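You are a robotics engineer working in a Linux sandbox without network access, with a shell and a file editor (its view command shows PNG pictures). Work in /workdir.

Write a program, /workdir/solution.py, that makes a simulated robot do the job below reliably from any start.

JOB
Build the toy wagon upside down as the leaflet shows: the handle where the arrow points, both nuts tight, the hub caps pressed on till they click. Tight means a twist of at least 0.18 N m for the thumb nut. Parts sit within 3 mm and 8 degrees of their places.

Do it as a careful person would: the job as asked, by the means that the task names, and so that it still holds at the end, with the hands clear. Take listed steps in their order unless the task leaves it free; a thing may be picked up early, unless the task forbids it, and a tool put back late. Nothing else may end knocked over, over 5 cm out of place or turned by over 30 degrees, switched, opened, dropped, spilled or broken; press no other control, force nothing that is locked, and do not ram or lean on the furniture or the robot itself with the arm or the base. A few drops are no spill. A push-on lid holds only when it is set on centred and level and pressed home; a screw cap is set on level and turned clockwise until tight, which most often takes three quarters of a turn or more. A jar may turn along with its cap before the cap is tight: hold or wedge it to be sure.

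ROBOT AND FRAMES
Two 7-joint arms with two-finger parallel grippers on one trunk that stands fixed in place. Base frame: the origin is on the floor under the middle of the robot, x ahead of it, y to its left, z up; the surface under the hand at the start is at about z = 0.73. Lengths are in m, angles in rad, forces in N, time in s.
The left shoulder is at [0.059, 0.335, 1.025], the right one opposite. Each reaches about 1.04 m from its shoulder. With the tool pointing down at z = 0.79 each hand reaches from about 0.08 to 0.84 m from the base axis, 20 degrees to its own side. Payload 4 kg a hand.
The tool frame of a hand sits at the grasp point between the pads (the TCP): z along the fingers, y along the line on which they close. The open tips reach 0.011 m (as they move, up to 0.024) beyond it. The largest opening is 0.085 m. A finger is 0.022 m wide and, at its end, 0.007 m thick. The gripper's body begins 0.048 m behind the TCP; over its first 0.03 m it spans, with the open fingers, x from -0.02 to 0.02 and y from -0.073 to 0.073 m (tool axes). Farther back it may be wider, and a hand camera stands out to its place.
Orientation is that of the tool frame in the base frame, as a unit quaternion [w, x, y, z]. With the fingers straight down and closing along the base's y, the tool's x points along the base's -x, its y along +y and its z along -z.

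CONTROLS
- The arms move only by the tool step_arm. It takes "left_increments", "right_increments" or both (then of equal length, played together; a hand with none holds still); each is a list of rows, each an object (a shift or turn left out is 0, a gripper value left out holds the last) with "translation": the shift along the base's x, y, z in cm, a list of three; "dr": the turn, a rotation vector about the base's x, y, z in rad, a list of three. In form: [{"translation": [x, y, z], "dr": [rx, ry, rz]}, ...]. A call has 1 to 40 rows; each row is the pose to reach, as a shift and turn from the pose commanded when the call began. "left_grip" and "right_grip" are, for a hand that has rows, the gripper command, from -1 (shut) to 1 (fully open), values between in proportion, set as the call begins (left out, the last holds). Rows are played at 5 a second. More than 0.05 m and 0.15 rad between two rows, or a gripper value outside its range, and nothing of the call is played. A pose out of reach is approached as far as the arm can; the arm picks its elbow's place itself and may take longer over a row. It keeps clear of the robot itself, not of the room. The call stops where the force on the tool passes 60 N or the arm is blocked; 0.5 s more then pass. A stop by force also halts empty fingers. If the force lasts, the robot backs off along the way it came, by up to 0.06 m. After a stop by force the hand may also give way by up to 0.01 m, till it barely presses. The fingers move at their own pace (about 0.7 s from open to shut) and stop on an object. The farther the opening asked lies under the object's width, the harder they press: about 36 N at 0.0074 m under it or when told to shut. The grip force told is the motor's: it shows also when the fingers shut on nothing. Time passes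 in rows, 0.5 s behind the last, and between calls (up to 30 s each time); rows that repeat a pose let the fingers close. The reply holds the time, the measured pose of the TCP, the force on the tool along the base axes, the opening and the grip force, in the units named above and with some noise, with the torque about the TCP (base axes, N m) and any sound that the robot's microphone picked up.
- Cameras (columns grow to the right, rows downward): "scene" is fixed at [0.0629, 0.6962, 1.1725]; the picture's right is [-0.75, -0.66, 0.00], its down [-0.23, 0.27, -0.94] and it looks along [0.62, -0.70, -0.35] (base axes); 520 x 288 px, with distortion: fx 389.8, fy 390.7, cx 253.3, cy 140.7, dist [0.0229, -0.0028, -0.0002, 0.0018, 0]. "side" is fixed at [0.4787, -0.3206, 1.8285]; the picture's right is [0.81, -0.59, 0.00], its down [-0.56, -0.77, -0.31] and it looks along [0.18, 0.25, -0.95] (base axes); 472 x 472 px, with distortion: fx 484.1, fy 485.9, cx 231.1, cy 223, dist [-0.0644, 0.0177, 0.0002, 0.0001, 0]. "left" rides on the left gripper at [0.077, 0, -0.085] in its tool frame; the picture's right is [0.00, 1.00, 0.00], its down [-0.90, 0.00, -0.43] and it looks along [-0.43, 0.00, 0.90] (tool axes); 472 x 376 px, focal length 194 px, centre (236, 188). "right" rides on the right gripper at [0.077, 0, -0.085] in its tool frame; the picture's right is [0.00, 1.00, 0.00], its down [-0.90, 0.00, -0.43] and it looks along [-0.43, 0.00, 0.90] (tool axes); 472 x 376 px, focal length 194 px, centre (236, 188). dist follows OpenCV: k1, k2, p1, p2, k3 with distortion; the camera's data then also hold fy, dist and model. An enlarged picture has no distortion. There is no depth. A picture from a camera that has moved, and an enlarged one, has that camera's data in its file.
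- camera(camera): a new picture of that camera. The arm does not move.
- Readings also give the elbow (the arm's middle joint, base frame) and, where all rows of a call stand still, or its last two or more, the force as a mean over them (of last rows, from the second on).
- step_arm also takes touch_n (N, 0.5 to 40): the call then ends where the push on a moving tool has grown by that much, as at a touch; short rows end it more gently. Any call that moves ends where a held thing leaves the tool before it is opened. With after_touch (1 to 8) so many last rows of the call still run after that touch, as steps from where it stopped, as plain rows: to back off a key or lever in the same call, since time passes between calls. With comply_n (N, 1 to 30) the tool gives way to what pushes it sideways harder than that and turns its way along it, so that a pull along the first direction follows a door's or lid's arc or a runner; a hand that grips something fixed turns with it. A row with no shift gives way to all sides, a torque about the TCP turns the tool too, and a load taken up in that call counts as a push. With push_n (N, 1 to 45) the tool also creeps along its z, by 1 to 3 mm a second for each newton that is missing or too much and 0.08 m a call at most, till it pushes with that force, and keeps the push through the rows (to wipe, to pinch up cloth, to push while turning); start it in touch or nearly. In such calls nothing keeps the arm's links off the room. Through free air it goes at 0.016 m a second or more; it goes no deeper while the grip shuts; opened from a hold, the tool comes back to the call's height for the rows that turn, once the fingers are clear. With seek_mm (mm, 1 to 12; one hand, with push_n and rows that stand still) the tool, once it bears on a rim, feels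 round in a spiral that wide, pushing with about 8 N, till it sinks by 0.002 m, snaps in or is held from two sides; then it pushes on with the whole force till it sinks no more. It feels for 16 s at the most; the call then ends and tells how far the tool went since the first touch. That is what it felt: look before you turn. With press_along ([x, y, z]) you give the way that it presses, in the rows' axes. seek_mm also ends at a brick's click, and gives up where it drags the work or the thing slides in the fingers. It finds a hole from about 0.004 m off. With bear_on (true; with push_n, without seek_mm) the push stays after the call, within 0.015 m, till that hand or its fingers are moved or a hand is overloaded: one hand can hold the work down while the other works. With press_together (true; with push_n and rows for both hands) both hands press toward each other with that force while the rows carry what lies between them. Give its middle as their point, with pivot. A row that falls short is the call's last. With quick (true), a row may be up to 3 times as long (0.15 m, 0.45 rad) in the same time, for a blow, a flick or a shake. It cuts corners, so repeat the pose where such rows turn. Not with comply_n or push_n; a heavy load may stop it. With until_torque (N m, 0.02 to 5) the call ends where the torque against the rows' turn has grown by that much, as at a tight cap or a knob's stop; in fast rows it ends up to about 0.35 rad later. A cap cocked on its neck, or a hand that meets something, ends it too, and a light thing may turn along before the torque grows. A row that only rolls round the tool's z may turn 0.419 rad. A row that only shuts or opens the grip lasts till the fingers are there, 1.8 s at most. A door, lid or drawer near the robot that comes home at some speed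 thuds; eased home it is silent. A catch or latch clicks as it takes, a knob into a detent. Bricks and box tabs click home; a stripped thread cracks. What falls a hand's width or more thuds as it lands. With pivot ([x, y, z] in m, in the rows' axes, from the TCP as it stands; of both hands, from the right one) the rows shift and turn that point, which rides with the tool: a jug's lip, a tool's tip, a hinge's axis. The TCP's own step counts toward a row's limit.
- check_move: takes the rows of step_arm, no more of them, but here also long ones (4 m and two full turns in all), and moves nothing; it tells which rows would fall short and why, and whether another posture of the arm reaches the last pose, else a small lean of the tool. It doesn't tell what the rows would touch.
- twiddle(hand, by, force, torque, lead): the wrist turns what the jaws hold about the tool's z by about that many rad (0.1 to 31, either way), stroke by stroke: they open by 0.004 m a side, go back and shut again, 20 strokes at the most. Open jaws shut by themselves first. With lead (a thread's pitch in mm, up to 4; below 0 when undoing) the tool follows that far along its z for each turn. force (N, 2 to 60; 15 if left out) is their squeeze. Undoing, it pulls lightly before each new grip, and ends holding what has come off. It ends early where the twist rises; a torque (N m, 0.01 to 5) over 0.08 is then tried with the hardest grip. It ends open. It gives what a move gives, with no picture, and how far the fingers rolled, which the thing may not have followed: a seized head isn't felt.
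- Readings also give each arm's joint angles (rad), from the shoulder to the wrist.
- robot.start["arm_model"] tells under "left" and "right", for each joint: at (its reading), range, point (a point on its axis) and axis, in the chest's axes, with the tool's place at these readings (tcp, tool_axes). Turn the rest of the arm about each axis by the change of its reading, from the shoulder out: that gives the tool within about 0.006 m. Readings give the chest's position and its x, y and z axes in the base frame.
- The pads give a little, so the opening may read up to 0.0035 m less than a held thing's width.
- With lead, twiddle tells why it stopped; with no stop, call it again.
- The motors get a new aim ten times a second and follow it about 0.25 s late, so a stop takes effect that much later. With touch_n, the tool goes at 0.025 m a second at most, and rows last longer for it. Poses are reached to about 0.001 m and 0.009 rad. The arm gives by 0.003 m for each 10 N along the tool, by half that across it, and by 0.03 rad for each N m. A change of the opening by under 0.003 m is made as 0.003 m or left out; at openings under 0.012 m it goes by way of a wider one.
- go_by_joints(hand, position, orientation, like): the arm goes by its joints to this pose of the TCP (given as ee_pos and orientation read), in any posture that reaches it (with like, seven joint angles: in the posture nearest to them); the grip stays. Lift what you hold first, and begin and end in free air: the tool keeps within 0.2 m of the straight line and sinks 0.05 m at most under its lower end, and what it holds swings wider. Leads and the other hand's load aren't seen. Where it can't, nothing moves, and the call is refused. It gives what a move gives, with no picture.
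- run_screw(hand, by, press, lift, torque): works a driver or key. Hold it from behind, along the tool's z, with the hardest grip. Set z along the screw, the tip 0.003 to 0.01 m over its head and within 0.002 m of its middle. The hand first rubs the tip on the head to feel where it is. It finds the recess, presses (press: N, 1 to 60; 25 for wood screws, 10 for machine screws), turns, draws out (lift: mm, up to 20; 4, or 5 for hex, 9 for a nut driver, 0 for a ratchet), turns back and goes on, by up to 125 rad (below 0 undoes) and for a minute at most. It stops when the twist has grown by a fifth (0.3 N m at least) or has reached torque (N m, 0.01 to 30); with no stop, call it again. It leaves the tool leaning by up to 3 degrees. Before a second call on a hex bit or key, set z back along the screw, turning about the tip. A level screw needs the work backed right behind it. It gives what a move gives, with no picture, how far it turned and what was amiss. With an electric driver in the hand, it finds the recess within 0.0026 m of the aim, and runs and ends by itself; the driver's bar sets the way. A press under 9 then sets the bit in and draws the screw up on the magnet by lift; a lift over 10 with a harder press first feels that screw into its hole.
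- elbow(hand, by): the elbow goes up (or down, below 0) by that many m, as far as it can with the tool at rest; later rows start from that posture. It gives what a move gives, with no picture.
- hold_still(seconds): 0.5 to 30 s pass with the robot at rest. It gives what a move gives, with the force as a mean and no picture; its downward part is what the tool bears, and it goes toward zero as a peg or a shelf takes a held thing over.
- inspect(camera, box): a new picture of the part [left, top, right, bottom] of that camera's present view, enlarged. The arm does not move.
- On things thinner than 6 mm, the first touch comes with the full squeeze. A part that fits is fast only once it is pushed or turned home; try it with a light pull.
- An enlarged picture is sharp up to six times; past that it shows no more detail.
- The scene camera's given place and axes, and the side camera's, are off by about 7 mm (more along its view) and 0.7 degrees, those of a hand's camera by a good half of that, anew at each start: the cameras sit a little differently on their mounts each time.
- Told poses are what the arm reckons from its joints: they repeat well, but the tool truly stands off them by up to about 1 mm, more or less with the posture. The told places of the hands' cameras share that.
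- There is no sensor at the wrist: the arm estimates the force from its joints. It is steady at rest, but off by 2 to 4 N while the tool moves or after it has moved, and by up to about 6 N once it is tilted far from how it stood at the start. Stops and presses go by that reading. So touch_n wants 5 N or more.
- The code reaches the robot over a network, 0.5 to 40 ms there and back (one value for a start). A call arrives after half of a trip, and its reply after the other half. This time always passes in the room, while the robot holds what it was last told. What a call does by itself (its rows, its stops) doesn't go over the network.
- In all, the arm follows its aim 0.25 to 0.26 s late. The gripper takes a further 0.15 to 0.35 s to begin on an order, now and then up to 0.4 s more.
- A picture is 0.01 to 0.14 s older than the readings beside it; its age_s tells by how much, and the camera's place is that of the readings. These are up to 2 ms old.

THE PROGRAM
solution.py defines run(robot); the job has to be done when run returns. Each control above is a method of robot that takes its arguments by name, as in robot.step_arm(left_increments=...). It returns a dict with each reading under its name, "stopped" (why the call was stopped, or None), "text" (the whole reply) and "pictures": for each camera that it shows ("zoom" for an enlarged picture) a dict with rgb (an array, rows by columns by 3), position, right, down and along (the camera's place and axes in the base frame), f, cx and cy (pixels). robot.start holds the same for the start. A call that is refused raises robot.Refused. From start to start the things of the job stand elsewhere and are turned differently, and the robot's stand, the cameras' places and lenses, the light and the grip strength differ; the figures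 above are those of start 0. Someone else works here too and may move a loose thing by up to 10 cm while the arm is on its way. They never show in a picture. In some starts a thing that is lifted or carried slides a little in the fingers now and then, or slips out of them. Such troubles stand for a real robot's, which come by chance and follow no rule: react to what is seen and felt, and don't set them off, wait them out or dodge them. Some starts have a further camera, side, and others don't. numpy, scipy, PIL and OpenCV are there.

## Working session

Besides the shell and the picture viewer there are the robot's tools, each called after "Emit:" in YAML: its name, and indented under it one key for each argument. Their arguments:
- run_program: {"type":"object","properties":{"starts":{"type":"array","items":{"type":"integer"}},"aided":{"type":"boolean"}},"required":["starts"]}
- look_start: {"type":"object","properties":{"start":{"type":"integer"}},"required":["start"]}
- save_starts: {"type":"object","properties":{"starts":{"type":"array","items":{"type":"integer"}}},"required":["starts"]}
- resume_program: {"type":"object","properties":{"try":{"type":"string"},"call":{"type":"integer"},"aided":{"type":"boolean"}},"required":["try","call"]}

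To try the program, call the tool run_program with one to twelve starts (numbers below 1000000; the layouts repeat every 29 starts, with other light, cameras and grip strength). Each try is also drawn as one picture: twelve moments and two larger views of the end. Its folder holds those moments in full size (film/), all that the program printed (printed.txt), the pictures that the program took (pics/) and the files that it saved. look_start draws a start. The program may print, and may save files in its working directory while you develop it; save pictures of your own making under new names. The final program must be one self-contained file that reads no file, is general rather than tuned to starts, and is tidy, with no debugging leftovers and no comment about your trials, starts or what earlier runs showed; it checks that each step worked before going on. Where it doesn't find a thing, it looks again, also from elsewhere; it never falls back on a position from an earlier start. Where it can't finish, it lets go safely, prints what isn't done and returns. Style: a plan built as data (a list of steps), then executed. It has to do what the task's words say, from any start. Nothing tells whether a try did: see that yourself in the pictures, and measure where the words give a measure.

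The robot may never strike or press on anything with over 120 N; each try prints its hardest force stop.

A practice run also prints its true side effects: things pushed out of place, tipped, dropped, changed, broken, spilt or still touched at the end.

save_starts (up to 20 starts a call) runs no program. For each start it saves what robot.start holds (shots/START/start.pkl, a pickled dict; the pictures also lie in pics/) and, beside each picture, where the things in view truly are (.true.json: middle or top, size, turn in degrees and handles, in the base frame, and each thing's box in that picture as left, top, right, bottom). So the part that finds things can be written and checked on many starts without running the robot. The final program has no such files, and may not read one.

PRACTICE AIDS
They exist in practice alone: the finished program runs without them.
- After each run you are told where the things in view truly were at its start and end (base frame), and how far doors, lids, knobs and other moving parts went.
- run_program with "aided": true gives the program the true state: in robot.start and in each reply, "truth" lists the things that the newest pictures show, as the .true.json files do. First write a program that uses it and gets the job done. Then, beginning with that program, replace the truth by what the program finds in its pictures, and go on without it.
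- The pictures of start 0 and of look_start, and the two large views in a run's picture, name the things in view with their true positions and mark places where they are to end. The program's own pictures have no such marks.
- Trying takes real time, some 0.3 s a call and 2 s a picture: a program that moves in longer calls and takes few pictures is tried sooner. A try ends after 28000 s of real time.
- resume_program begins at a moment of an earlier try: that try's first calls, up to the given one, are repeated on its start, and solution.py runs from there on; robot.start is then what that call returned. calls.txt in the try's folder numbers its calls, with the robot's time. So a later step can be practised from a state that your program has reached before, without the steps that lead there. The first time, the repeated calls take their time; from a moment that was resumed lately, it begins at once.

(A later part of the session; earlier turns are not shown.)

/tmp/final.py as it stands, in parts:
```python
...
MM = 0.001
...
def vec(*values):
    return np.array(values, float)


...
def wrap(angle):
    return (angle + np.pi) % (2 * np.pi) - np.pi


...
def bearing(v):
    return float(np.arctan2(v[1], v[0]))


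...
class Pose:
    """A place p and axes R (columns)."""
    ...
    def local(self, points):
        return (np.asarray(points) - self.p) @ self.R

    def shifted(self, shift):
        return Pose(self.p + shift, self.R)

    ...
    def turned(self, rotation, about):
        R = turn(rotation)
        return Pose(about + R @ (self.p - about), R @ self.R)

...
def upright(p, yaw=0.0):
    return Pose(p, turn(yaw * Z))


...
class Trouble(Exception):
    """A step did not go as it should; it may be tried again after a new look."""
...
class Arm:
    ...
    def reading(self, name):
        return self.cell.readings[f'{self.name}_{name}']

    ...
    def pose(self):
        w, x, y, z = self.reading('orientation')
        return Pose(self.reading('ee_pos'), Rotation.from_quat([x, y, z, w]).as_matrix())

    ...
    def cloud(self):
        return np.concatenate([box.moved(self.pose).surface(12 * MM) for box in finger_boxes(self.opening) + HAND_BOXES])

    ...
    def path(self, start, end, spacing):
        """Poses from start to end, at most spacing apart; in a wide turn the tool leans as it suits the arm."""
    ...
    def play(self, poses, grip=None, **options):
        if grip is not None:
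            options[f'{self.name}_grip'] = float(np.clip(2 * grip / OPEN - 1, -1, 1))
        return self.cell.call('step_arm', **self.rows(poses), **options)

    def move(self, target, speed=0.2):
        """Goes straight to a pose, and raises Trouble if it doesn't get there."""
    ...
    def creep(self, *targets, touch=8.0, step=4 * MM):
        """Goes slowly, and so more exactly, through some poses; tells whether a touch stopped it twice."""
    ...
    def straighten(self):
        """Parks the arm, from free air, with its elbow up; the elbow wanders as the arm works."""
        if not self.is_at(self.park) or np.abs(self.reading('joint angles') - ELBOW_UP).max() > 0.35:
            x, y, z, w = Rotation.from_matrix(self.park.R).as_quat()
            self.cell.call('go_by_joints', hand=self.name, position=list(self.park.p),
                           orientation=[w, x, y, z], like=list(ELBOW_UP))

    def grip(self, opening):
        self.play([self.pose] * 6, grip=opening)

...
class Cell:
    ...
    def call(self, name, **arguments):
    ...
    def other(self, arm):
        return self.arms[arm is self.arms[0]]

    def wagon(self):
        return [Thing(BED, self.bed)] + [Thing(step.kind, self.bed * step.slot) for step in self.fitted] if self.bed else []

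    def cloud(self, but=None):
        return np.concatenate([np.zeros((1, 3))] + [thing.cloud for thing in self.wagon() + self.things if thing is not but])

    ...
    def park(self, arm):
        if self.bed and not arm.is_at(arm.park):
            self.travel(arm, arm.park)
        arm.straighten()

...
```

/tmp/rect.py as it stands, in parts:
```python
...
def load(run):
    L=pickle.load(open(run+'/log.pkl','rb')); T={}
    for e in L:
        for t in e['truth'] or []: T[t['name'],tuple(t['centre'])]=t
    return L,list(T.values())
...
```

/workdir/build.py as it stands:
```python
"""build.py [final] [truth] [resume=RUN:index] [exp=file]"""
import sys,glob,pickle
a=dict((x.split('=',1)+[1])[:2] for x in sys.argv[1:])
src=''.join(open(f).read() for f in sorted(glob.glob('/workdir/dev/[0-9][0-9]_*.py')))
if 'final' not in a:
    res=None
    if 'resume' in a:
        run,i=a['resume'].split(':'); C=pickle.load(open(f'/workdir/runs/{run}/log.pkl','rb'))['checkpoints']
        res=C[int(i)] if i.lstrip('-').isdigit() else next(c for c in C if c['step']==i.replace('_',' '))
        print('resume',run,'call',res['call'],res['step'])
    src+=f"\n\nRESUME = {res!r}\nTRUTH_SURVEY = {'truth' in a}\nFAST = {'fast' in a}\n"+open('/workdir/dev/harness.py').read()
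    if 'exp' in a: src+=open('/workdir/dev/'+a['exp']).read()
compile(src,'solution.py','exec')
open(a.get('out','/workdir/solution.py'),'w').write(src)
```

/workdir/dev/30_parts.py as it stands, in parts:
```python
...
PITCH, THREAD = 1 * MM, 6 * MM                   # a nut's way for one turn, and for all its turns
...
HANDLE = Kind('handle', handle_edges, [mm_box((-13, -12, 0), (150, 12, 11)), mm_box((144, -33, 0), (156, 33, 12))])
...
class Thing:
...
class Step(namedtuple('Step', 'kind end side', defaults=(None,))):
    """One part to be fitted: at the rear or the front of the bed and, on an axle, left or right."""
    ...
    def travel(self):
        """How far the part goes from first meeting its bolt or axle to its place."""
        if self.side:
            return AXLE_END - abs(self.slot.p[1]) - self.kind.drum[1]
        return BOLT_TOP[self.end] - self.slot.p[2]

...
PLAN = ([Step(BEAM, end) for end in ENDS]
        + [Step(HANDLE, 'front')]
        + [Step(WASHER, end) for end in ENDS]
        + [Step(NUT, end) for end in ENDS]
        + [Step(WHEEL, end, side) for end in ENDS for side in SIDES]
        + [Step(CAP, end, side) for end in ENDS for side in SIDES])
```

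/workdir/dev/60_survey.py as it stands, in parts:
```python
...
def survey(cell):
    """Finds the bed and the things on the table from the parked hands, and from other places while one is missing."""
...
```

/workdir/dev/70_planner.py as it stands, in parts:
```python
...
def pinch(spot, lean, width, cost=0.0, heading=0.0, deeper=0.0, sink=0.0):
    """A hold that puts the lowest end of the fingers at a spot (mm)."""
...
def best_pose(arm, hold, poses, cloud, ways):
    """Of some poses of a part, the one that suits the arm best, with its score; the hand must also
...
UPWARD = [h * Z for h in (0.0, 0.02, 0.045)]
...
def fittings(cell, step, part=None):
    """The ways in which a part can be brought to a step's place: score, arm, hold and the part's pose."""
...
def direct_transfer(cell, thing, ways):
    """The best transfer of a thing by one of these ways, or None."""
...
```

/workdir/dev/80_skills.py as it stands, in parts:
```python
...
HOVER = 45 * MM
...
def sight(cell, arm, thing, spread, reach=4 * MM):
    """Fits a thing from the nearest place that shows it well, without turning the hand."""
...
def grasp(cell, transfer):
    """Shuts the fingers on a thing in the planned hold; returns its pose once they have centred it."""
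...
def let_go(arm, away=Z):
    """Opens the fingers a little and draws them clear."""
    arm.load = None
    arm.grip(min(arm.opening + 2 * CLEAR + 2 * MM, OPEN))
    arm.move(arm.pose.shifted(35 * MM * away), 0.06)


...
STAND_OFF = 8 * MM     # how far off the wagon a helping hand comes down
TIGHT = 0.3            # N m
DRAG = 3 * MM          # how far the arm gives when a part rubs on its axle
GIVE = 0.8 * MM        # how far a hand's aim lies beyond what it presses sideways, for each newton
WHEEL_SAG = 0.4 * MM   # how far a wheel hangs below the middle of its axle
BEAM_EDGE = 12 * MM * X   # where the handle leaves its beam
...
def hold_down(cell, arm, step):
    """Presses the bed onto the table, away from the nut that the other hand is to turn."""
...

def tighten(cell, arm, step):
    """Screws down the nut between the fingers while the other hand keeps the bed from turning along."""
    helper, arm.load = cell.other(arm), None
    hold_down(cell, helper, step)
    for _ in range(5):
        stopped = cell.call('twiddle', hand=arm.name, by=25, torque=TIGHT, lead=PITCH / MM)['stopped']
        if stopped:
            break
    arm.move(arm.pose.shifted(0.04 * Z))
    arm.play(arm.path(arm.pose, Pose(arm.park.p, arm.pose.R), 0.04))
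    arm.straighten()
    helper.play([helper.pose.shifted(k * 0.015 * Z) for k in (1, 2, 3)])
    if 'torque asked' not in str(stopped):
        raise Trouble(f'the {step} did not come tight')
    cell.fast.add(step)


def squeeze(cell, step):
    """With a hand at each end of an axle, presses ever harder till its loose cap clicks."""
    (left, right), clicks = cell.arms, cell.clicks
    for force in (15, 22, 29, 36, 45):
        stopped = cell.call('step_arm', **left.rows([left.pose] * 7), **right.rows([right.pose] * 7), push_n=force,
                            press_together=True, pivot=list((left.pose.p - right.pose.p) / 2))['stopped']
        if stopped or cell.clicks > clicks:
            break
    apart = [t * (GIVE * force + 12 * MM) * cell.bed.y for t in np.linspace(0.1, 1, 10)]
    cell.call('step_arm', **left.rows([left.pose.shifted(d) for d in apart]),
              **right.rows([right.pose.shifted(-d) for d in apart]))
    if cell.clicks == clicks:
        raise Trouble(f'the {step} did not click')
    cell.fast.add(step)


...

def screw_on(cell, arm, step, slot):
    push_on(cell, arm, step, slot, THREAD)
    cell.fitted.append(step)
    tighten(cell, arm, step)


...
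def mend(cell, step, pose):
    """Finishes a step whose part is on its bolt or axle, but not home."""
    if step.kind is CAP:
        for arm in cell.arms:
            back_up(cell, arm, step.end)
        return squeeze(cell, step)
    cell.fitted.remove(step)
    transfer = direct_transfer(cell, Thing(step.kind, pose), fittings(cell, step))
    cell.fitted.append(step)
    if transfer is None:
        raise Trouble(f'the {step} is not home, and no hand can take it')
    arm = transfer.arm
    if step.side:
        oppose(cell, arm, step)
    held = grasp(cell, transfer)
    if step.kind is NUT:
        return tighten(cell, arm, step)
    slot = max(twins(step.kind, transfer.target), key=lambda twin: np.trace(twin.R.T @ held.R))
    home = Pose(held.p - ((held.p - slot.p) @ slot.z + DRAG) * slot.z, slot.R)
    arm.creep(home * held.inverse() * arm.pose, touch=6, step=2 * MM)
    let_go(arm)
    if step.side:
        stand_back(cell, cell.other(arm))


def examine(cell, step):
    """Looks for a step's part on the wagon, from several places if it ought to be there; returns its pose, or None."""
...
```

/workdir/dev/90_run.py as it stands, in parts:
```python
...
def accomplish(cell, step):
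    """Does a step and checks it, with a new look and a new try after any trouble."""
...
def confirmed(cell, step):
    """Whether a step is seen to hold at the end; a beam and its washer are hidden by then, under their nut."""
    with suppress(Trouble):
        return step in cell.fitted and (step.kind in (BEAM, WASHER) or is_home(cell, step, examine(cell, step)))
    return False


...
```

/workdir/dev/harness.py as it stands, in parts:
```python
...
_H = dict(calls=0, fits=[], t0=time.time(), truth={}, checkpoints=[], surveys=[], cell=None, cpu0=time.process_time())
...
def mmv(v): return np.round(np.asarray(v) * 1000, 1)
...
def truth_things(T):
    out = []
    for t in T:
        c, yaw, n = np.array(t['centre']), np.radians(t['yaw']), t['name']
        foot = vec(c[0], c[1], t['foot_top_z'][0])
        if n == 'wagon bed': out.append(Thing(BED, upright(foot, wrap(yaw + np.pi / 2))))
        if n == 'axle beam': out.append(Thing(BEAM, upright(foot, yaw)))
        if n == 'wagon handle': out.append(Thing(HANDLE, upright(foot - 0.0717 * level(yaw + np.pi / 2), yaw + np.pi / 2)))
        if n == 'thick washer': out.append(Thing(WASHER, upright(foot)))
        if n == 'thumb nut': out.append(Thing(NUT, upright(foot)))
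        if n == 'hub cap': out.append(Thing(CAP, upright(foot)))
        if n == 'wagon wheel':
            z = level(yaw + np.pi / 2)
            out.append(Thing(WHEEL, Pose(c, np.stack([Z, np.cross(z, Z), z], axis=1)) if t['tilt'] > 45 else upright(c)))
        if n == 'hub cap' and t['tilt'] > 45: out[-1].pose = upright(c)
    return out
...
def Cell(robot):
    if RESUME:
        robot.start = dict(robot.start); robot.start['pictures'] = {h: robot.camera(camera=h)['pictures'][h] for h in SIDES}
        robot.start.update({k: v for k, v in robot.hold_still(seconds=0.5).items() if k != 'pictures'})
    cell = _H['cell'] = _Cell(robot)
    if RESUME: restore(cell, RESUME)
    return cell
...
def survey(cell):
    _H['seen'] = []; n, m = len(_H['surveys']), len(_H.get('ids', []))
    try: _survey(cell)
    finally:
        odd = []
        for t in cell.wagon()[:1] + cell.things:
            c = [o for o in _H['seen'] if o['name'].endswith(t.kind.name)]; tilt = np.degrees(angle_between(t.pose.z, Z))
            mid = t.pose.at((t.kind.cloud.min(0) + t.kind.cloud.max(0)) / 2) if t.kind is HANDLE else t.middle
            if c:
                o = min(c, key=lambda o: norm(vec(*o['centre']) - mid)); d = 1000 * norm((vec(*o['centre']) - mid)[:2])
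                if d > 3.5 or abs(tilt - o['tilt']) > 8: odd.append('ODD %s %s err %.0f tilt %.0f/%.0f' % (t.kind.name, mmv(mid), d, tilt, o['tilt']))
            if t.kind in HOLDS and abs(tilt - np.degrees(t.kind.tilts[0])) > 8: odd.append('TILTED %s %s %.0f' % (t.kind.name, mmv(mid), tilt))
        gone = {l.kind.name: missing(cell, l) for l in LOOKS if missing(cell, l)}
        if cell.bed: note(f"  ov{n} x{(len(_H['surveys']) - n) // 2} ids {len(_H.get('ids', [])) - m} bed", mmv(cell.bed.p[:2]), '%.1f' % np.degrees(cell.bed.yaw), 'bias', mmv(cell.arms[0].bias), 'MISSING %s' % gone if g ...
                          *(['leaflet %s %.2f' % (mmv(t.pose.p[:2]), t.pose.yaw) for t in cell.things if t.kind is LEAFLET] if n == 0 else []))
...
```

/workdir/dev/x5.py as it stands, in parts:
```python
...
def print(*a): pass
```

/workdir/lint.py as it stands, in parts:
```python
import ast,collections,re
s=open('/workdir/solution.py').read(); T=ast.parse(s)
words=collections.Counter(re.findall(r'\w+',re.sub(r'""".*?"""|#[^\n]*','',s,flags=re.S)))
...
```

View /workdir/runs/035_start172/film.png

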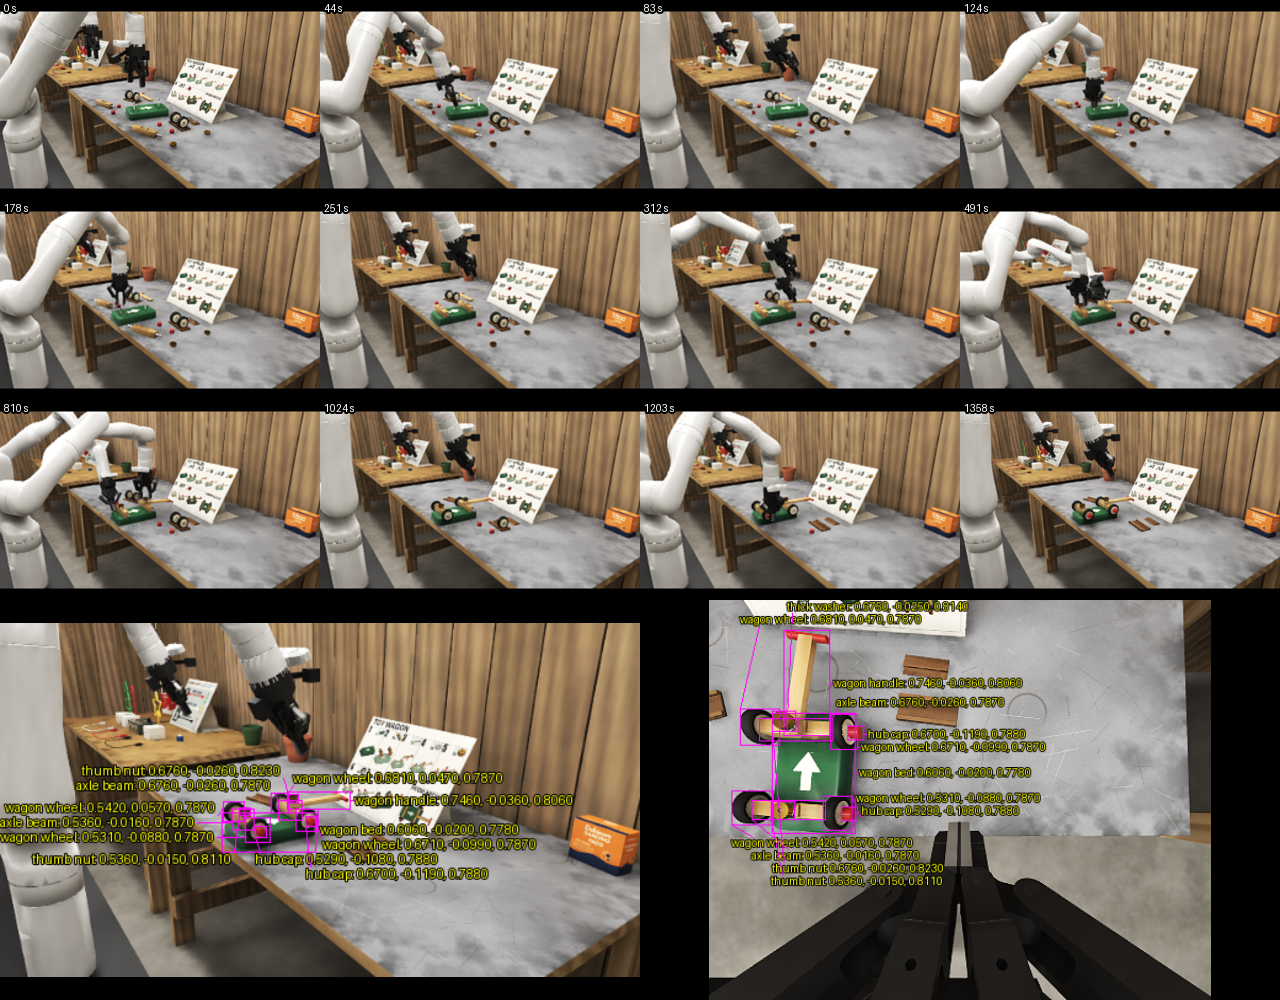

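```bash
cd /workdir && cat > hy.py <<'E'
"""handle yaw against the bed, by the truth, after each examined step"""
import pickle,glob,sys,numpy as np
for f in sorted(glob.glob('runs/%s*/log.pkl'%sys.argv[1])):
    if 'FAST = True' in open(f.replace('log.pkl','solution.py')).read(): continue
    L=pickle.load(open(f,'rb')); out=[]
    for e in L.get('exams',[]):
        T=e['truth'] or []
        b=[t for t in T if t['name']=='wagon bed']; h=[t for t in T if t['name']=='wagon handle' and t['centre'][2]>.78]
        if b and h:
            a=np.radians(b[0]['yaw']+90); d=np.array(h[0]['centre'])-b[0]['centre']
            s='%.0f/%.0f'%(h[0]['yaw']-b[0]['yaw'],h[0]['tilt'])
            if not out or out[-1][1]!=s or e['step'] in (5,6) and len(out)<6: out.append((e['step'],s))
    print(f[5:-8],' '.join('%d:%s'%o for o in out[:8]))
E
python hy.py '02[5-9]' 2>&1 | cut -c1-150
```

```text
026_start102 
026_start72 2:0/8 5:0/8 6:-1/0 5:-1/0 6:-1/0
026_start74 2:0/8 5:-2/7 6:-5/0 7:-4/0 9:-5/0 10:-4/0 11:-5/0
026_start75 2:0/8 5:2/8 6:-1/0 10:0/0 11:-1/0 14:0/0
026_start76 2:1/8 5:2/8 6:2/8 6:0/0 7:-1/0 8:0/0 9:-1/0 10:0/0
026_start77 2:0/8 4:1/8 5:4/8 6:1/0 8:2/0 9:1/0 10:2/0 11:1/0
026_start87 2:0/7 5:1/8 6:1/8 6:1/0 5:1/0 6:1/0
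026_start94 2:0/8 5:1/7 6:1/0 7:2/0 8:1/0 9:2/0 10:1/0 11:2/0
029_start117 2:0/7 5:-1/7 6:-4/0 7:-5/0 8:-4/0 5:-4/0
029_start118 2:0/8 5:1/8 6:1/0 8:0/0 9:1/0 10:0/0 11:1/0 12:0/0
029_start119 2:0/8 5:0/7 6:-4/0 7:-5/0 8:-4/0 13:-5/0 14:-4/0
029_start120 2:0/8 4:1/8 5:2/8 6:1/0 5:1/0 6:1/0
029_start121 2:1/7 5:-1/7 6:-5/0 8:-4/0 5:-4/0 6:-4/0
029_start122 2:1/7 5:2/8 6:-2/0 7:-1/0 8:-2/0 9:-1/0 10:-2/0
029_start123 2:-1/8 5:-1/8 6:-3/0 10:-4/0 11:-3/0 14:-4/0
029_start124 2:-1/8 5:-1/7 6:-5/0 7:-4/0 8:-5/0 9:-4/0 10:-5/0
029_start125 2:0/7 5:-1/8 6:-4/0 7:-5/0 9:-4/0 13:-5/0 14:-4/0
029_start126 2:0/7 4:0/8 5:-1/7 6:-4/0 7:-5/0 5:-5/0
029_start127 2:1/8 5:0/8 6:-4/0 9:-3/0 5:-3/0 6:-3/0
029_start128 
```

```bash
cd /workdir && awk '/fit_part front nut/,/fit_part rear left wheel/' runs/029_start117/out.txt | cut -c1-330; cat dev/x8.py | head -40; cat dev/e3.py
```

```text
fit_part front nut [#350 cpu 130 real 1912]
pick right nut [ 613.2 -369.1  730. ] [0.17, 0.0, -0.0] -> [668.8  -6.6 815. ] [0.6, -0.0, -0.0] score -0.45 [#350 cpu 130 real 1913]
  #351 731s grasp 6 r [ 514.5 -299.9 1040.4] F [ 0.  -0.3  0.7]  sw -0.0 q 0.1 0.7 -0.1 w 40.0/0 {'right_grip': np.float64(-0.07)}   
  #352 733s travel 8 r [ 613.9 -369.4  802.5] F [-1.3  0.9 -0.8]  sw 0.0 q 0.0 0.9 0.2 w 40.0/0    
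  fit49 pick nut_edges sup 1.00 n 96 at [ 612.5 -369.   730.2] d [-0.7  0.1  0.2] dr [-0.  0. -0.]
  #354 736s grasp 13 r [ 611.7 -369.   762.9] F [-1.  -0.6  0.5]  sw 0.0 q 0.0 0.8 0.2 w 40.0/0    
  #355 737s grasp 3 r [ 612.6 -368.4  758.6] F [-1.3  0.2  0.7]  sw 0.0 q 0.0 0.8 0.2 w 40.0/0    
  #356 739s grasp 6 r [ 613.  -368.7  758.7] F [-0.7  0.2  0.6]  sw 0.0 q 0.0 0.8 0.2 w 28.1/28 {'right_grip': np.float64(-1.0)}   
  #357 741s pick 4 r [ 613.2 -368.8  778.7] F [-0.8  1.1 -0.6]  sw 0.0 q 0.0 0.9 0.2 w 28.1/29    
line_up  [#357 cpu 131 real 1927]
  #358 742s travel 4 r [ 613.1 -369.2  828.9] F [-1.1  1.4  1.1]  sw 0.0 q 0.0 1.0 0.2 w 28.1/29    
  #359 745s travel 11 r [669.3  -6.  867.3] F [-1.5  0.4  0.7]  sw 0.1 q 0.1 1.5 0.1 w 28.1/29    
  #360 746s travel 3 r [639.1 -35.8 897.5] F [-1.2 -0.1  0.5]  sw 0.1 q 0.1 1.4 0.1 w 28.1/29    
  fit50 line_up bed_edges sup 1.00 n 112 at [598.6 -11.4 729.9] d [-0.4  0.9 -0.1] dr [0.  0.  0.1]
  #362 748s travel 3 r [668.4  -5.1 867.3] F [-0.8 -0.1  0.1]  sw 0.1 q 0.1 1.5 0.1 w 28.1/29    
  fit51 check_load nut_edges sup 1.00 n 68 at [668.2  -5.6 839.2] d [ 0.2 -0.2  0.5] dr [-0.   0.1 -0. ]
  fit52 check_load nut_edges sup 1.00 n 68 at [668.   -5.7 839.2] d [-0.  -0.3  0.4] dr [-0.2  0.7 -0. ]
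  #364 749s line_up 3 r [669.2  -6.1 860.2] F [-1.3  1.2  0.8]  sw 0.1 q 0.1 1.5 0.1 w 28.1/29    
  #365 751s push_on 10 r [668.2  -4.4 850.7] F [-0.2  0.3  2.4]  sw 0.1 q 0.1 1.4 0.1 w 28.1/29  row 10 (right hand): TOUCH  
  #366 753s push_on 5 r [668.1  -4.5 850.7] F [0.1 0.9 2.1]  sw 0.1 q 0.1 1.4 0.1 w 28.1/29  row 5 (right hand): TOUCH  
  #367 755s brace 6 l [ 515.2  300.6 1040.1] F [-0.3  0.9 -1.2]  sw 0.0 q 0.1 0.7 -0.1 w 0.0/23 {'left_grip': np.float64(-1.0)}   
  #368 758s travel 15 l [498.8  26.7 834. ] F [0.1 3.1 0. ]  sw 0.5 q -0.3 0.4 1.4 w 0.0/24    REAL 12
  #369 760s travel 3 l [499.6  26.4 804.3] F [-0.6  2.9  0.9]  sw 0.5 q -0.2 0.3 1.4 w 0.0/24    
  #370 762s hold_down 11 l [499.4  26.4 795.8] F [-0.9  3.1  2. ]  sw 0.5 q -0.2 0.3 1.4 w 0.0/23  row 7 (left hand): TOUCH  
  #371 763s hold_down 8 l [499.9  26.  796. ] F [-2.   3.   0.5]  sw 0.5 q -0.2 0.3 1.4 w 0.0/23  row 5 (left hand): TOUCH  
  #372 765s hold_down 8 l [499.9  25.9 795.9] F [-5.1  5.1 14.3] Tz -0.04 sw 0.5 q -0.2 0.3 1.4 w 0.0/19 {'push_n': 14, 'press_along': array([ 0,  0, -1]), 'bear_on': True}   REAL 10
  #373 827s tighten twiddle r [668.4  -4.2 849.7] F [-1.   0.2 -0.4] Tz 0.18 sw -0.3 q -0.4 1.4 -2.7 w 42.0/0 {'by': 25, 'torque': np.float64(0.3), 'lead': np.float64(1.0)}  {'fingers rolled': 15.533, 'strokes': 6} REAL 273
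  #374 887s tighten twiddle r [668.1  -6.7 850.1] F [-1.   1.   1.1] Tz -0.04 sw -0.3 q -0.3 1.4 -2.8 w 42.0/0 {'by': 25, 'torque': np.float64(0.3), 'lead': np.float64(1.0)}  {'fingers rolled': 12.566, 'strokes': 5} REAL 262
  #375 950s tighten twiddle r [667.8  -5.5 848.6] F [-2.   0.9  0.4] Tz 0.01 sw 0.1 q 0.0 1.4 -0.3 w 42.0/0 {'by': 25, 'torque': np.float64(0.3), 'lead': np.float64(1.0)} the twist at the wrist rose to the torque asked for {'fingers rolled': 9.896, 'strokes': 6} REAL 282
  #376 952s tighten 3 r [667.5  -5.4 888.4] F [-0.4 -0.3  1.1]  sw 0.1 q 0.0 1.5 -0.3 w 42.0/0    
  #377 955s tighten 10 r [ 516.1 -299.6 1040.1] F [-1.7  1.   2. ]  sw 0.0 q 0.0 1.3 0.1 w 42.0/0    REAL 13
  #378 958s straighten go_by_joints r [ 514.4 -299.8 1039.9] F [-0.5 -0.1  0.4]  sw 0.0 q 0.1 0.7 -0.1 w 42.0/0    REAL 13
  #379 959s tighten 3 l [499.8  26.4 833.1] F [-1.4  2.1 -0.7]  sw 0.5 q -0.2 0.4 1.4 w 0.0/23    
survey  [#379 cpu 133 real 2848]
  #380 960s travel 2 l [499.9  26.2 843. ] F [-1.2  2.2  0.1]  sw 0.5 q -0.2 0.4 1.4 w 0.0/23    
  #381 964s travel 15 l [ 515.   300.4 1040.9] F [-0.2 -0.2 -1.2]  sw 0.0 q 0.1 0.7 -0.1 w 0.0/23    
  ov34 x1 ids 2 bed [599.5 -12.4] 4.8 bias [0.7 0.1 0.1]  ODD wheel [707.5 263.9 760.7] err 4 tilt 90/90
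review  [#385 cpu 136 real 2859]
  exam7 front nut on=True sup 0.99 n 192 off [-0.1  0.   1.5] [-0.1 -0.2  0. ]
fit_part rear left wheel [#387 cpu 136 real 2862]

# drops on purpose, to test the recovery
_INJ = dict(rows=None, todo=None)
_getattr = Spy.__getattr__
def _inj_getattr(s, name):
    f = _getattr(s, name)
    def g(**k):
        cell = _H['cell']; arm = cell and next((a for a in cell.arms if a.load and a.name + '_increments' in k), None)
        if name != 'step_arm' or not arm or _INJ['rows'] is None or arm.name + '_grip' in k: return f(**k)
        key = arm.name + '_increments'; rows = k[key]; n = max(_INJ['rows'], 0)
        if n >= len(rows): _INJ['rows'] -= len(rows); return f(**k)
        _INJ['rows'] = None; zero = dict(translation=[0, 0, 0], dr=[0, 0, 0]); base = rows[n - 1] if n else zero
        if n: f(**{key: rows[:n]})
        rest = [{a: list(np.subtract(r[a], base[a])) for a in r} for r in (rows[n:] + rows[-1:] * 3)[:4]]
        r = f(**{key: rest, arm.name + '_grip': 2 * (arm.opening + 0.006) / OPEN - 1})
        note('TROUBLE INJECTED drop of', arm.load.kind.name, 'at', mmv(r[arm.name + '_ee_pos'])); _INJ['dropped'] = arm.load.kind.name
        return f(**{key: [zero] * 5, arm.name + '_grip': -1.0})
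    return g
Spy.__getattr__ = _inj_getattr
_take_part = take_part
def take_part(cell, step):
    t = _take_part(cell, step)
    if step in _INJ['todo']: _INJ['todo'].remove(step); _INJ['rows'] = int(_INJ['rng'].integers(0, 16))
    return t
_survey2 = survey
def survey(cell):
    _survey2(cell); n = _INJ.pop('dropped', None)
    if n: note('TROUBLE LIES', sorted({(tuple(t['centre']), t['tilt']) for t in _H['seen'] if t['name'].endswith(n)}))
def experiment(robot):
    rng = _INJ['rng'] = np.random.default_rng(int(1e4 * robot.start['left_ee_pos'][0]))
    of = lambda *kinds: [s for s in PLAN if s.kind in kinds]
    _INJ['todo'] = of(NUT) * 2 + [of(WASHER)[rng.integers(2)]]
    cell = Cell(robot)
    for step in PLAN[:7]:
        needs = {CAP: Step(WHEEL, step.end, step.side), NUT: Step(WASHER, step.end), WASHER: Step(HANDLE if step.end == 'front' else BEAM, step.end), BEAM: None}.get(step.kind, Step(BEAM, step.end))
        if needs and needs not in cell.fitted: continue
        accomplish(cell, step)
        if step not in cell.fitted: note('TROUBLE GAVE UP', step)
ATTEMPTS = 4
def print(*a): pass
def run(robot):
    b=B(robot); T=robot.start['truth']
    f=lambda n,sg=0:[A(t['centre']) for t in T if t['name']==n and t['centre'][1]*sg>=0]
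    b.look('left'); b.look('right')
    b.go('right',[0.35,-0.5,1.0],tool(1.5))
    bed=f('wagon bed')[0]; bed[2]=0.77
    for h,sg in (('left',1),('right',-1)):
        for psi,lean,d,side,up in ((-2.6,0,.3,0,.45),(-2.6,0,.24,0,.6),(-1.57,0.0,.26,.3*sg,.6),(-1.57,0.3,.2,0,.2),(-1.57,0.6,.34,0,.6),(-1.57,0.6,.21,0,.6),(-0.8,0.7,.21,0,.7),
            (0,0.7,.21,0,.6),(0,0.7,.21,.5,.4),(0,0.7,.21,-.5,.4),(0,0.7,.22,0,.1),(0,0.7,.35,0,.6),(0.7,0.7,.22,0,.6),(0,1.1,.2,0,.4),(-1.57,1.1,.2,0,.3),(-1.57,-0.4,.3,0,.6)):
            b.view(h,bed,psi*sg,lean,d,d*10.5,'bed',side=side,up=up)
        p,R=b.pose(h); b.go(h,p+[0,0,.1])
        beam=f('axle beam',sg)[0]
        for psi,lean,d,up in ((-1.57,-0.4,.22,.6),(-1.57,0.7,.19,.55),(0,0.7,.19,.45),(0,-.3,.2,.55),(1.57,-.3,.2,.6)):
            b.view(h,beam,psi*sg,lean,d,1.9,'beam',up=up)
        w=f('wagon wheel',sg)[0]
        for psi,lean,d in ((1.57,-0.1,.17),(0,0.6,.17),(-1.57,-0.2,.18)):
            b.view(h,w,psi*sg,lean,d,3.3,'wheel',up=.75)
        b.go(h,[0.35,0.5*sg,1.0],tool(-1.5*sg))
    b.go('right',[0.55,-0.2,0.9],tool(0))
    b.go('left',[0.55,0.1,0.9],tool(-1.57,1.2))
    b.go('left',[0.55,0.1,0.9],tool(-1.57,1.7))
    for psi in (0,1.57):
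        b.go('right',[0.55,-0.2,0.9],tool(psi),hold=2); b.look('left',[0.55,-0.2,1.0],1.6,'grip')
    b.go('right',[0.55,-0.2,0.9],tool(1.57),grip=0.025,hold=4); b.look('left',[0.55,-0.2,.94],3.5,'grip')
    b.go('right',[0.55,-0.2,0.9],tool(0),hold=2); b.look('left',[0.55,-0.2,.94],3.5,'grip')
    b.save()
```

```bash
cd /workdir && cat > dev/x9.py <<'E'

def teller(robot):
    def tell(tag):
        T = robot.camera(camera='scene')['truth']
        g = lambda n, z: next((t for t in T if t['name'] == n and t['centre'][2] > z), None)
        b, h, n, w = g('wagon bed', 0), g('wagon handle', 0), g('thumb nut', .818), g('thick washer', .81)
        a = np.radians(b['yaw'] + 90)
        print(tag, 'bed', b['centre'][:2], b['yaw'], *['| %s %s yaw %s tilt %s' % (t['name'][-6:], mmv(upright(b['centre'], a).local(t['centre'])), t['yaw'] - b['yaw'], t['tilt']) for t in (h, n, w) if t])
    return tell
def experiment(robot):
    cell = Cell(robot); left, right = cell.arms; step = PLAN[6]; cell.fitted.append(step); tell = teller(robot)
    tell('start')
    for k in range(12):
        r = cell.call('twiddle', hand='right', by=1.5, torque=TIGHT, lead=1); tell('%d %.2f' % (k, r['fingers rolled']))
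        if r['stopped']: print(r['stopped']); break
    right.move(right.pose.shifted(0.04 * Z)); right.play(right.path(right.pose, Pose(right.park.p, right.pose.R), 0.04)); right.straighten()
    hs = PLAN[2]; place = cell.bed * hs.slot; cell.fitted.remove(hs); cloud = cell.cloud(); cell.fitted.append(hs)
    hold = max((pinch((110, 0, 0), lean, 24) for lean in (0, .4, .74)), key=lambda h: best_pose(right, h, [place], cloud, UPWARD)[0])
    right.grip(0.05); cell.travel(right, (place * hold.tool).shifted(HOVER * Z))
    see = lambda: sight(cell, right, Thing(HANDLE, place), vec(MM, MM, MM, .01, .01, .1), 8 * MM)
    f = see(); print('seen', f.support, np.degrees(f.pose.yaw - place.yaw))
    right.creep(f.pose * hold.tool); right.grip(0); tell('gripped'); print(right.force)
    for k in range(4):
        right.play([right.pose.turned(0.01 * j * Z, place.p) for j in (1, 2, 2, 2)]); tell('turn'); print(right.force, right.reading('ft_torque'))
    let_go(right); tell('free'); left.play([left.pose.shifted(k * 0.015 * Z) for k in (1, 2, 3)]); tell('end')
E
python build.py resume=029_start117:front_nut exp=x9.py; sed -n '372,378p' runs/029_start117/calls.txt | cut -c1-150
```

```text
resume 029_start117 call 350 front nut
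372 765.1 s step_arm
373 827.4 s twiddle
374 886.6 s twiddle
375 950.3 s twiddle
376 951.5 s step_arm
377 954.7 s step_arm
378 958.0 s go_by_joints
```

Emit:
resume_program:
  try: "029_start117"
  call: 374
  aided: true

```text
start 117: the program ran to its end; ended at 1043 s after 40 calls; force stops 0; side effects: none; picture: runs/036_start117/film.png
truly, at the start (base frame, m): wagon bed middle [0.685, 0.045, 0.778], turned -86.0 degrees; axle beam middle [0.548, 0.21, 0.747], turned -91.0 degrees; wagon wheel middle [0.713, 0.33, 0.764], turned 173.0 degrees; wagon wheel middle [0.704, 0.265, 0.764], turned 173.0 degrees; thick washer middle [0.808, -0.214, 0.74], turned -82.0 degrees; axle beam middle [0.597, -0.187, 0.747], turned -85.0 degrees; wagon wheel middle [0.741, -0.141, 0.764], turned -3.0 degrees; wagon wheel middle [0.738, -0.207, 0.764], turned -3.0 degrees; thick washer middle [0.815, -0.264, 0.74], turned -82.0 degrees; wagon handle middle [0.817, 0.253, 0.736], turned 7.0 degrees; hub cap middle [0.628, 0.15, 0.739], turned -115.0 degrees; hub cap middle [0.718, 0.191, 0.739], turned -110.0 degrees; thumb nut middle [0.612, -0.369, 0.737], turned -84.0 degrees; hub cap middle [0.553, -0.07, 0.739], turned -56.0 degrees; hub cap middle [0.647, -0.23, 0.739], turned -56.0 degrees; thumb nut middle [0.704, -0.306, 0.737], turned -55.0 degrees
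truly, at the end (base frame, m): wagon bed middle [0.601, -0.009, 0.778], turned -84.0 degrees; axle beam middle [0.531, -0.017, 0.787], turned -83.0 degrees; wagon wheel middle [0.713, 0.33, 0.764], turned 173.0 degrees; wagon wheel middle [0.704, 0.265, 0.764], turned 173.0 degrees; thick washer middle [0.67, -0.001, 0.814], turned -70.0 degrees; axle beam middle [0.67, -0.002, 0.787], turned -84.0 degrees; wagon wheel middle [0.741, -0.141, 0.764], turned -3.0 degrees; wagon wheel middle [0.738, -0.207, 0.764], turned -3.0 degrees; thick washer middle [0.531, -0.017, 0.802], turned 50.0 degrees; wagon handle middle [0.741, 0.002, 0.806], turned -87.0 degrees; hub cap middle [0.628, 0.15, 0.739], turned -115.0 degrees; hub cap middle [0.718, 0.191, 0.739], turned -110.0 degrees; thumb nut middle [0.67, -0.001, 0.823], turned -63.0 degrees; hub cap middle [0.621, -0.17, 0.739], turned -67.0 degrees; hub cap middle [0.647, -0.23, 0.739], turned -56.0 degrees; thumb nut middle [0.531, -0.016, 0.811], turned 22.0 degrees
9, -0.012] -85.0 | handle [141.1  -5.3  24. ] yaw -4.0 tilt 3 | mb nut [69.3 -0.  47. ] yaw 127.0 tilt 0 | washer [69.3  1.  37. ] yaw 13.0 tilt 3
1 1.50 bed [0.599, -0.012] -85.0 | handle [141.1  -5.3  25. ] yaw -4.0 tilt 3 | mb nut [69.3 -0.  46. ] yaw 41.0 tilt 0 | washer [69.3  1.  36. ] yaw 12.0 tilt 3
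2 1.50 bed [0.599, -0.012] -85.0 | handle [141.   -6.3  26. ] yaw -4.0 tilt 2 | mb nut [70.3 -0.1 46. ] yaw -44.0 tilt 0 | washer [69.3 -0.  36. ] yaw 12.0 tilt 2
3 1.50 bed [0.599, -0.012] -85.0 | handle [141.   -6.3  26. ] yaw -4.0 tilt 1 | mb nut [70.3 -0.1 46. ] yaw 229.0 tilt 0 | washer [69.3 -0.  36. ] yaw 12.0 tilt 1
4 1.50 bed [0.599, -0.012] -85.0 | handle [141.   -6.3  27. ] yaw -4.0 tilt 1 | mb nut [70.3 -0.1 46. ] yaw 144.0 tilt 0 | washer [69.3 -0.  36. ] yaw 12.0 tilt 1
5 1.50 bed [0.599, -0.012] -85.0 | handle [141.   -6.3  28. ] yaw -4.0 tilt 0 | mb nut [70.3 -0.1 45. ] yaw 57.0 tilt 0 | washer [69.3 -0.  36. ] yaw 12.0 tilt 0
6 0.91 bed [0.599, -0.012] -85.0 | handle [141.1  -5.3  28. ] yaw -4.0 tilt 0 | mb nut [70.3 -0.1 45. ] yaw 20.0 tilt 0 | washer [70.3  0.9 36. ] yaw 12.0 tilt 0
the twist at the wrist rose to the torque asked for
seen 0.9761904761904762 -3.8058236693468945
gripped bed [0.599, -0.012] -85.0 | handle [141.1  -5.3  28. ] yaw -4.0 tilt 0 | mb nut [70.3 -0.1 45. ] yaw 20.0 tilt 0 | washer [70.3  0.9 36. ] yaw 12.0 tilt 0
[-3.9 -0.7  0.7]
turn bed [0.6, -0.011] -85.0 | handle [141.1  -5.3  28. ] yaw -4.0 tilt 0 | mb nut [69.3 -0.  45. ] yaw 20.0 tilt 0 | washer [69.3 -0.  36. ] yaw 12.0 tilt 0
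[-1.5 -1.8  0.3] [0.45, 0.15, -0.23]
turn bed [0.6, -0.01] -84.0 | handle [141.2  -5.8  28. ] yaw -4.0 tilt 0 | mb nut [70.3 -0.4 45. ] yaw 20.0 tilt 0 | washer [69.4 -0.3 36. ] yaw 12.0 tilt 0
[-0.4 -1.6  0.6] [0.61, -0.1, -0.49]
turn bed [0.6, -0.009] -84.0 | handle [141.3  -4.8  28. ] yaw -4.0 tilt 0 | mb nut [70.3 -0.4 45. ] yaw 20.0 tilt 0 | washer [69.4 -0.3 36. ] yaw 13.0 tilt 0
[ 0.8 -0.4  0.2] [0.55, -0.23, -0.71]
turn bed [0.601, -0.009] -84.0 | handle [140.4  -3.7  28. ] yaw -3.0 tilt 0 | mb nut [69.5  0.7 45. ] yaw 21.0 tilt 0 | washer [69.5  0.7 36. ] yaw 14.0 tilt 0
[ 0.8 -0.7  0. ] [0.66, -0.19, -0.79]
free bed [0.601, -0.009] -84.0 | handle [140.4  -3.7  28. ] yaw -3.0 tilt 0 | mb nut [69.5  0.7 45. ] yaw 21.0 tilt 0 | washer [69.5  0.7 36. ] yaw 14.0 tilt 0
end bed [0.601, -0.009] -84.0 | handle [140.4  -3.7  28. ] yaw -3.0 tilt 0 | mb nut [69.5  0.7 45. ] yaw 21.0 tilt 0 | washer [69.5  0.7 36. ] yaw 14.0 tilt 0
```

```bash
cd /workdir; head -3 runs/036_start117/printed.txt; grep -E "twiddle|END" runs/036_start117/out.txt | cut -c1-260; for s in 117 118 119 120 121 122 123 124 125 126 127; do echo -n "$s: "; awk '/fit_part rear nut/,/fit_part rear left wheel/' runs/029_start$s/out.txt | grep -oE "fit_part [a-z]+ nut|'fingers rolled': [0-9.]+" | sed "s/'fingers rolled': //; s/fit_part//" | tr '\n' ' '; echo; done
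```

```text
start bed [0.598, -0.011] -85.0 | handle [141.1  -5.3  24. ] yaw -4.0 tilt 4 | mb nut [70.3 -0.1 47. ] yaw 213.0 tilt 0 | washer [70.3 -0.1 37. ] yaw 13.0 tilt 4
0 1.50 bed [0.599, -0.012] -85.0 | handle [141.1  -5.3  24. ] yaw -4.0 tilt 3 | mb nut [69.3 -0.  47. ] yaw 127.0 tilt 0 | washer [69.3  1.  37. ] yaw 13.0 tilt 3
1 1.50 bed [0.599, -0.012] -85.0 | handle [141.1  -5.3  25. ] yaw -4.0 tilt 3 | mb nut [69.3 -0.  46. ] yaw 41.0 tilt 0 | washer [69.3  1.  36. ] yaw 12.0 tilt 3
  #355 909s experiment twiddle r [668.5  -6.  848.2] F [ 0.  -0.3  0.6] Tz -0.12 sw -0.2 q -0.3 1.4 -2.2 w 42.0/0 {'by': np.float64(1.5), 'torque': np.float64(0.3), 'lead': 1}  {'fingers rolled': 1.501, 'strokes': 2} REAL 66
  #357 923s experiment twiddle r [668.2  -5.  848.4] F [-0.7  0.4  1.7] Tz 0.06 sw -0.3 q -0.3 1.4 -2.6 w 40.8/0 {'by': np.float64(1.5), 'torque': np.float64(0.3), 'lead': 1}  {'fingers rolled': 1.501, 'strokes': 2} REAL 45
  #359 944s experiment twiddle r [668.7  -6.4 848.7] F [-0.8  1.5 -0.1] Tz 0.05 sw -0.2 q -0.2 1.4 -2.1 w 42.0/0 {'by': np.float64(1.5), 'torque': np.float64(0.3), 'lead': 1}  {'fingers rolled': 1.501, 'strokes': 2} REAL 61
  #361 958s experiment twiddle r [668.7  -6.1 848.4] F [-0.1  0.1  0.8] Tz 0.06 sw -0.3 q -0.3 1.4 -2.5 w 40.8/0 {'by': np.float64(1.5), 'torque': np.float64(0.3), 'lead': 1}  {'fingers rolled': 1.501, 'strokes': 2} REAL 45
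  #363 978s experiment twiddle r [668.8  -6.2 849.7] F [-0.5  0.3  0.6] Tz 0.01 sw -0.2 q -0.2 1.4 -1.9 w 42.0/0 {'by': np.float64(1.5), 'torque': np.float64(0.3), 'lead': 1}  {'fingers rolled': 1.501, 'strokes': 2} REAL 64
  #365 993s experiment twiddle r [668.8  -6.1 850.2] F [-2.4  1.1 -0.3] Tz 0.04 sw -0.3 q -0.3 1.4 -2.4 w 40.8/0 {'by': np.float64(1.5), 'torque': np.float64(0.3), 'lead': 1}  {'fingers rolled': 1.501, 'strokes': 2} REAL 45
  #367 1014s experiment twiddle r [668.9  -5.8 850.1] F [-1.4  0.   0.8] Tz 0.03 sw -0.1 q -0.2 1.4 -1.6 w 42.0/0 {'by': np.float64(1.5), 'torque': np.float64(0.3), 'lead': 1} the twist at the wrist rose to the torque asked for {'fingers rolled': 0.908, 'strok
END 02:35:23 02:43:35 calls 390 cpu 2 real 2158
117:  rear nut 16.93 15.708 5.201  front nut 15.533 12.566 9.896 
118:  rear nut 16.93 12.566 8.221  front nut 15.533 12.566 9.652 
119:  rear nut 16.93 12.566 8.308  front nut 15.533 12.566 9.634 
120:  rear nut 16.755 15.708 5.166  front nut 15.533 12.566 9.652 
121:  rear nut 16.755 12.566 8.674  front nut 15.533 12.566 9.652 
122:  rear nut 16.93 15.708 5.166  front nut 15.533 12.566 9.652 
123:  rear nut 16.755 15.708 5.515  front nut 15.708 15.708 6.301 
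124:  rear nut 16.755 12.566 8.535  front nut 15.708 15.708 6.51 
125:  rear nut 16.93 12.566 8.674  front nut 15.533 15.708 6.51 
126:  rear nut 16.755 12.566 8.674  front nut 15.708 15.708 6.336 
127:  rear nut 16.755 12.566 8.535  front nut 15.708 12.566 9.652 
```

```bash
cd /workdir && cat ed.py && python - <<'E'
f='dev/80_skills.py'; s=open(f).read()
def rep(a,b):
    global s
    assert s.count(a)==1,a
    s=s.replace(a,b)
rep('''TIGHT = 0.3            # N m
''','''TIGHT = 0.3            # N m
SNUG = 2 * np.pi * THREAD / PITCH - 1.5   # a nut's turn till what lies under it is level, but still free
PLAY = 1 * MM          # of the handle on its bolt
''')
a=s.index('def tighten('); b=s.index('def squeeze(')
s=s[:a]+'''def screw_down(cell, arm, step, angle=np.inf):
    """Turns the nut between the fingers by an angle, or till it is tight, while the other hand holds the bed."""
    helper, arm.load = cell.other(arm), None
    hold_down(cell, helper, step)
    for _ in range(5):
        reply = cell.call('twiddle', hand=arm.name, by=min(angle, 25), torque=TIGHT, lead=PITCH / MM)
        angle -= reply.get('fingers rolled', 0)
        if reply['stopped'] or angle < 0.3:
            break
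    if 'torque asked' in str(reply['stopped']):
        cell.fast.add(step)
    arm.move(arm.pose.shifted(0.04 * Z))
    arm.play(arm.path(arm.pose, Pose(arm.park.p, arm.pose.R), 0.04))
    arm.straighten()
    helper.play([helper.pose.shifted(k * 0.015 * Z) for k in (1, 2, 3)])


def tighten(cell, arm, step):
    screw_down(cell, arm, step)
    if step not in cell.fast:
        raise Trouble(f'the {step} did not come tight')


def retaking(cell, step, pose):
    """A transfer that takes a step's part again where it shows on the wagon."""
    cell.fitted.remove(step)
    transfer = direct_transfer(cell, Thing(step.kind, pose), fittings(cell, step))
    cell.fitted.append(step)
    if transfer is None:
        raise Trouble(f'the {step} is not home, and no hand can take it')
    return transfer


def square_handle(cell):
    """Turns the handle back in line with the arrow, and leaves it against its bolt on the side
    to which the nut drags it, so that the nut's last turn can't skew it."""
    step = Step(HANDLE, 'front')
    for _ in range(3):
        survey(cell)
        pose = examine(cell, step)
        if pose is None or abs(wrap(pose.yaw - cell.bed.yaw)) < 0.017:
            return
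        transfer = retaking(cell, step, pose)
        arm, held = transfer.arm, grasp(cell, transfer)
        arm.creep(arm.pose.turned(wrap(cell.bed.yaw - held.yaw) * Z, held.p).shifted(PLAY * cell.bed.y), step=1 * MM)
        let_go(arm)


'''+s[b:]
rep('''    cell.fitted.append(step)
    tighten(cell, arm, step)
''','''    cell.fitted.append(step)
    if step.end == 'rear':
        return tighten(cell, arm, step)
    screw_down(cell, arm, step, SNUG)
    if step not in cell.fast:
        square_handle(cell)
''')
rep('''def screw_on(cell, arm, step, slot):
''','''def screw_on(cell, arm, step, slot):
    """The front nut skews the handle on its way down, so it is left snug till that is put right."""
''')
rep('''    cell.fitted.remove(step)
    transfer = direct_transfer(cell, Thing(step.kind, pose), fittings(cell, step))
    cell.fitted.append(step)
    if transfer is None:
        raise Trouble(f'the {step} is not home, and no hand can take it')
    arm = transfer.arm
''','''    transfer = retaking(cell, step, pose)
    arm = transfer.arm
''')
open(f,'w').write(s)
E
cat > dev/x10.py <<'E'

def experiment(robot):
    cell = Cell(robot)
    for step in (PLAN[1], PLAN[2], PLAN[4], PLAN[6]):
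        accomplish(cell, step)
        if step not in cell.fitted: return
    print('final', [confirmed(cell, s) for s in (PLAN[2], PLAN[6])], [round(float(np.degrees(bearing(e['pose'][1][:, 0]) - bearing(e['bed'][1][:, 0]))), 1) for e in _H['exams'] if e['step'] == 2])
E
python build.py exp=x10.py
```

```text
def edit(p,*pairs):
    p='/workdir/dev/'+p; s=open(p).read()
    for a,b in zip(pairs[::2],pairs[1::2]):
        assert s.count(a)==1,(a,s.count(a))
        s=s.replace(a,b)
    open(p,'w').write(s)
def redef(p,name,new):
    """replace top-level def/class name (up to the next top-level statement after two blank lines)"""
    import re
    p='/workdir/dev/'+p; s=open(p).read()
    m=re.search(r'^(def|class) '+name+r'\b',s,re.M); assert m,name
    e=s.find('\n\n\n',m.start()); e=len(s) if e<0 else e
    s=s[:m.start()]+new.strip('\n')+(s[e:] or '\n')
    open(p,'w').write(s)
```

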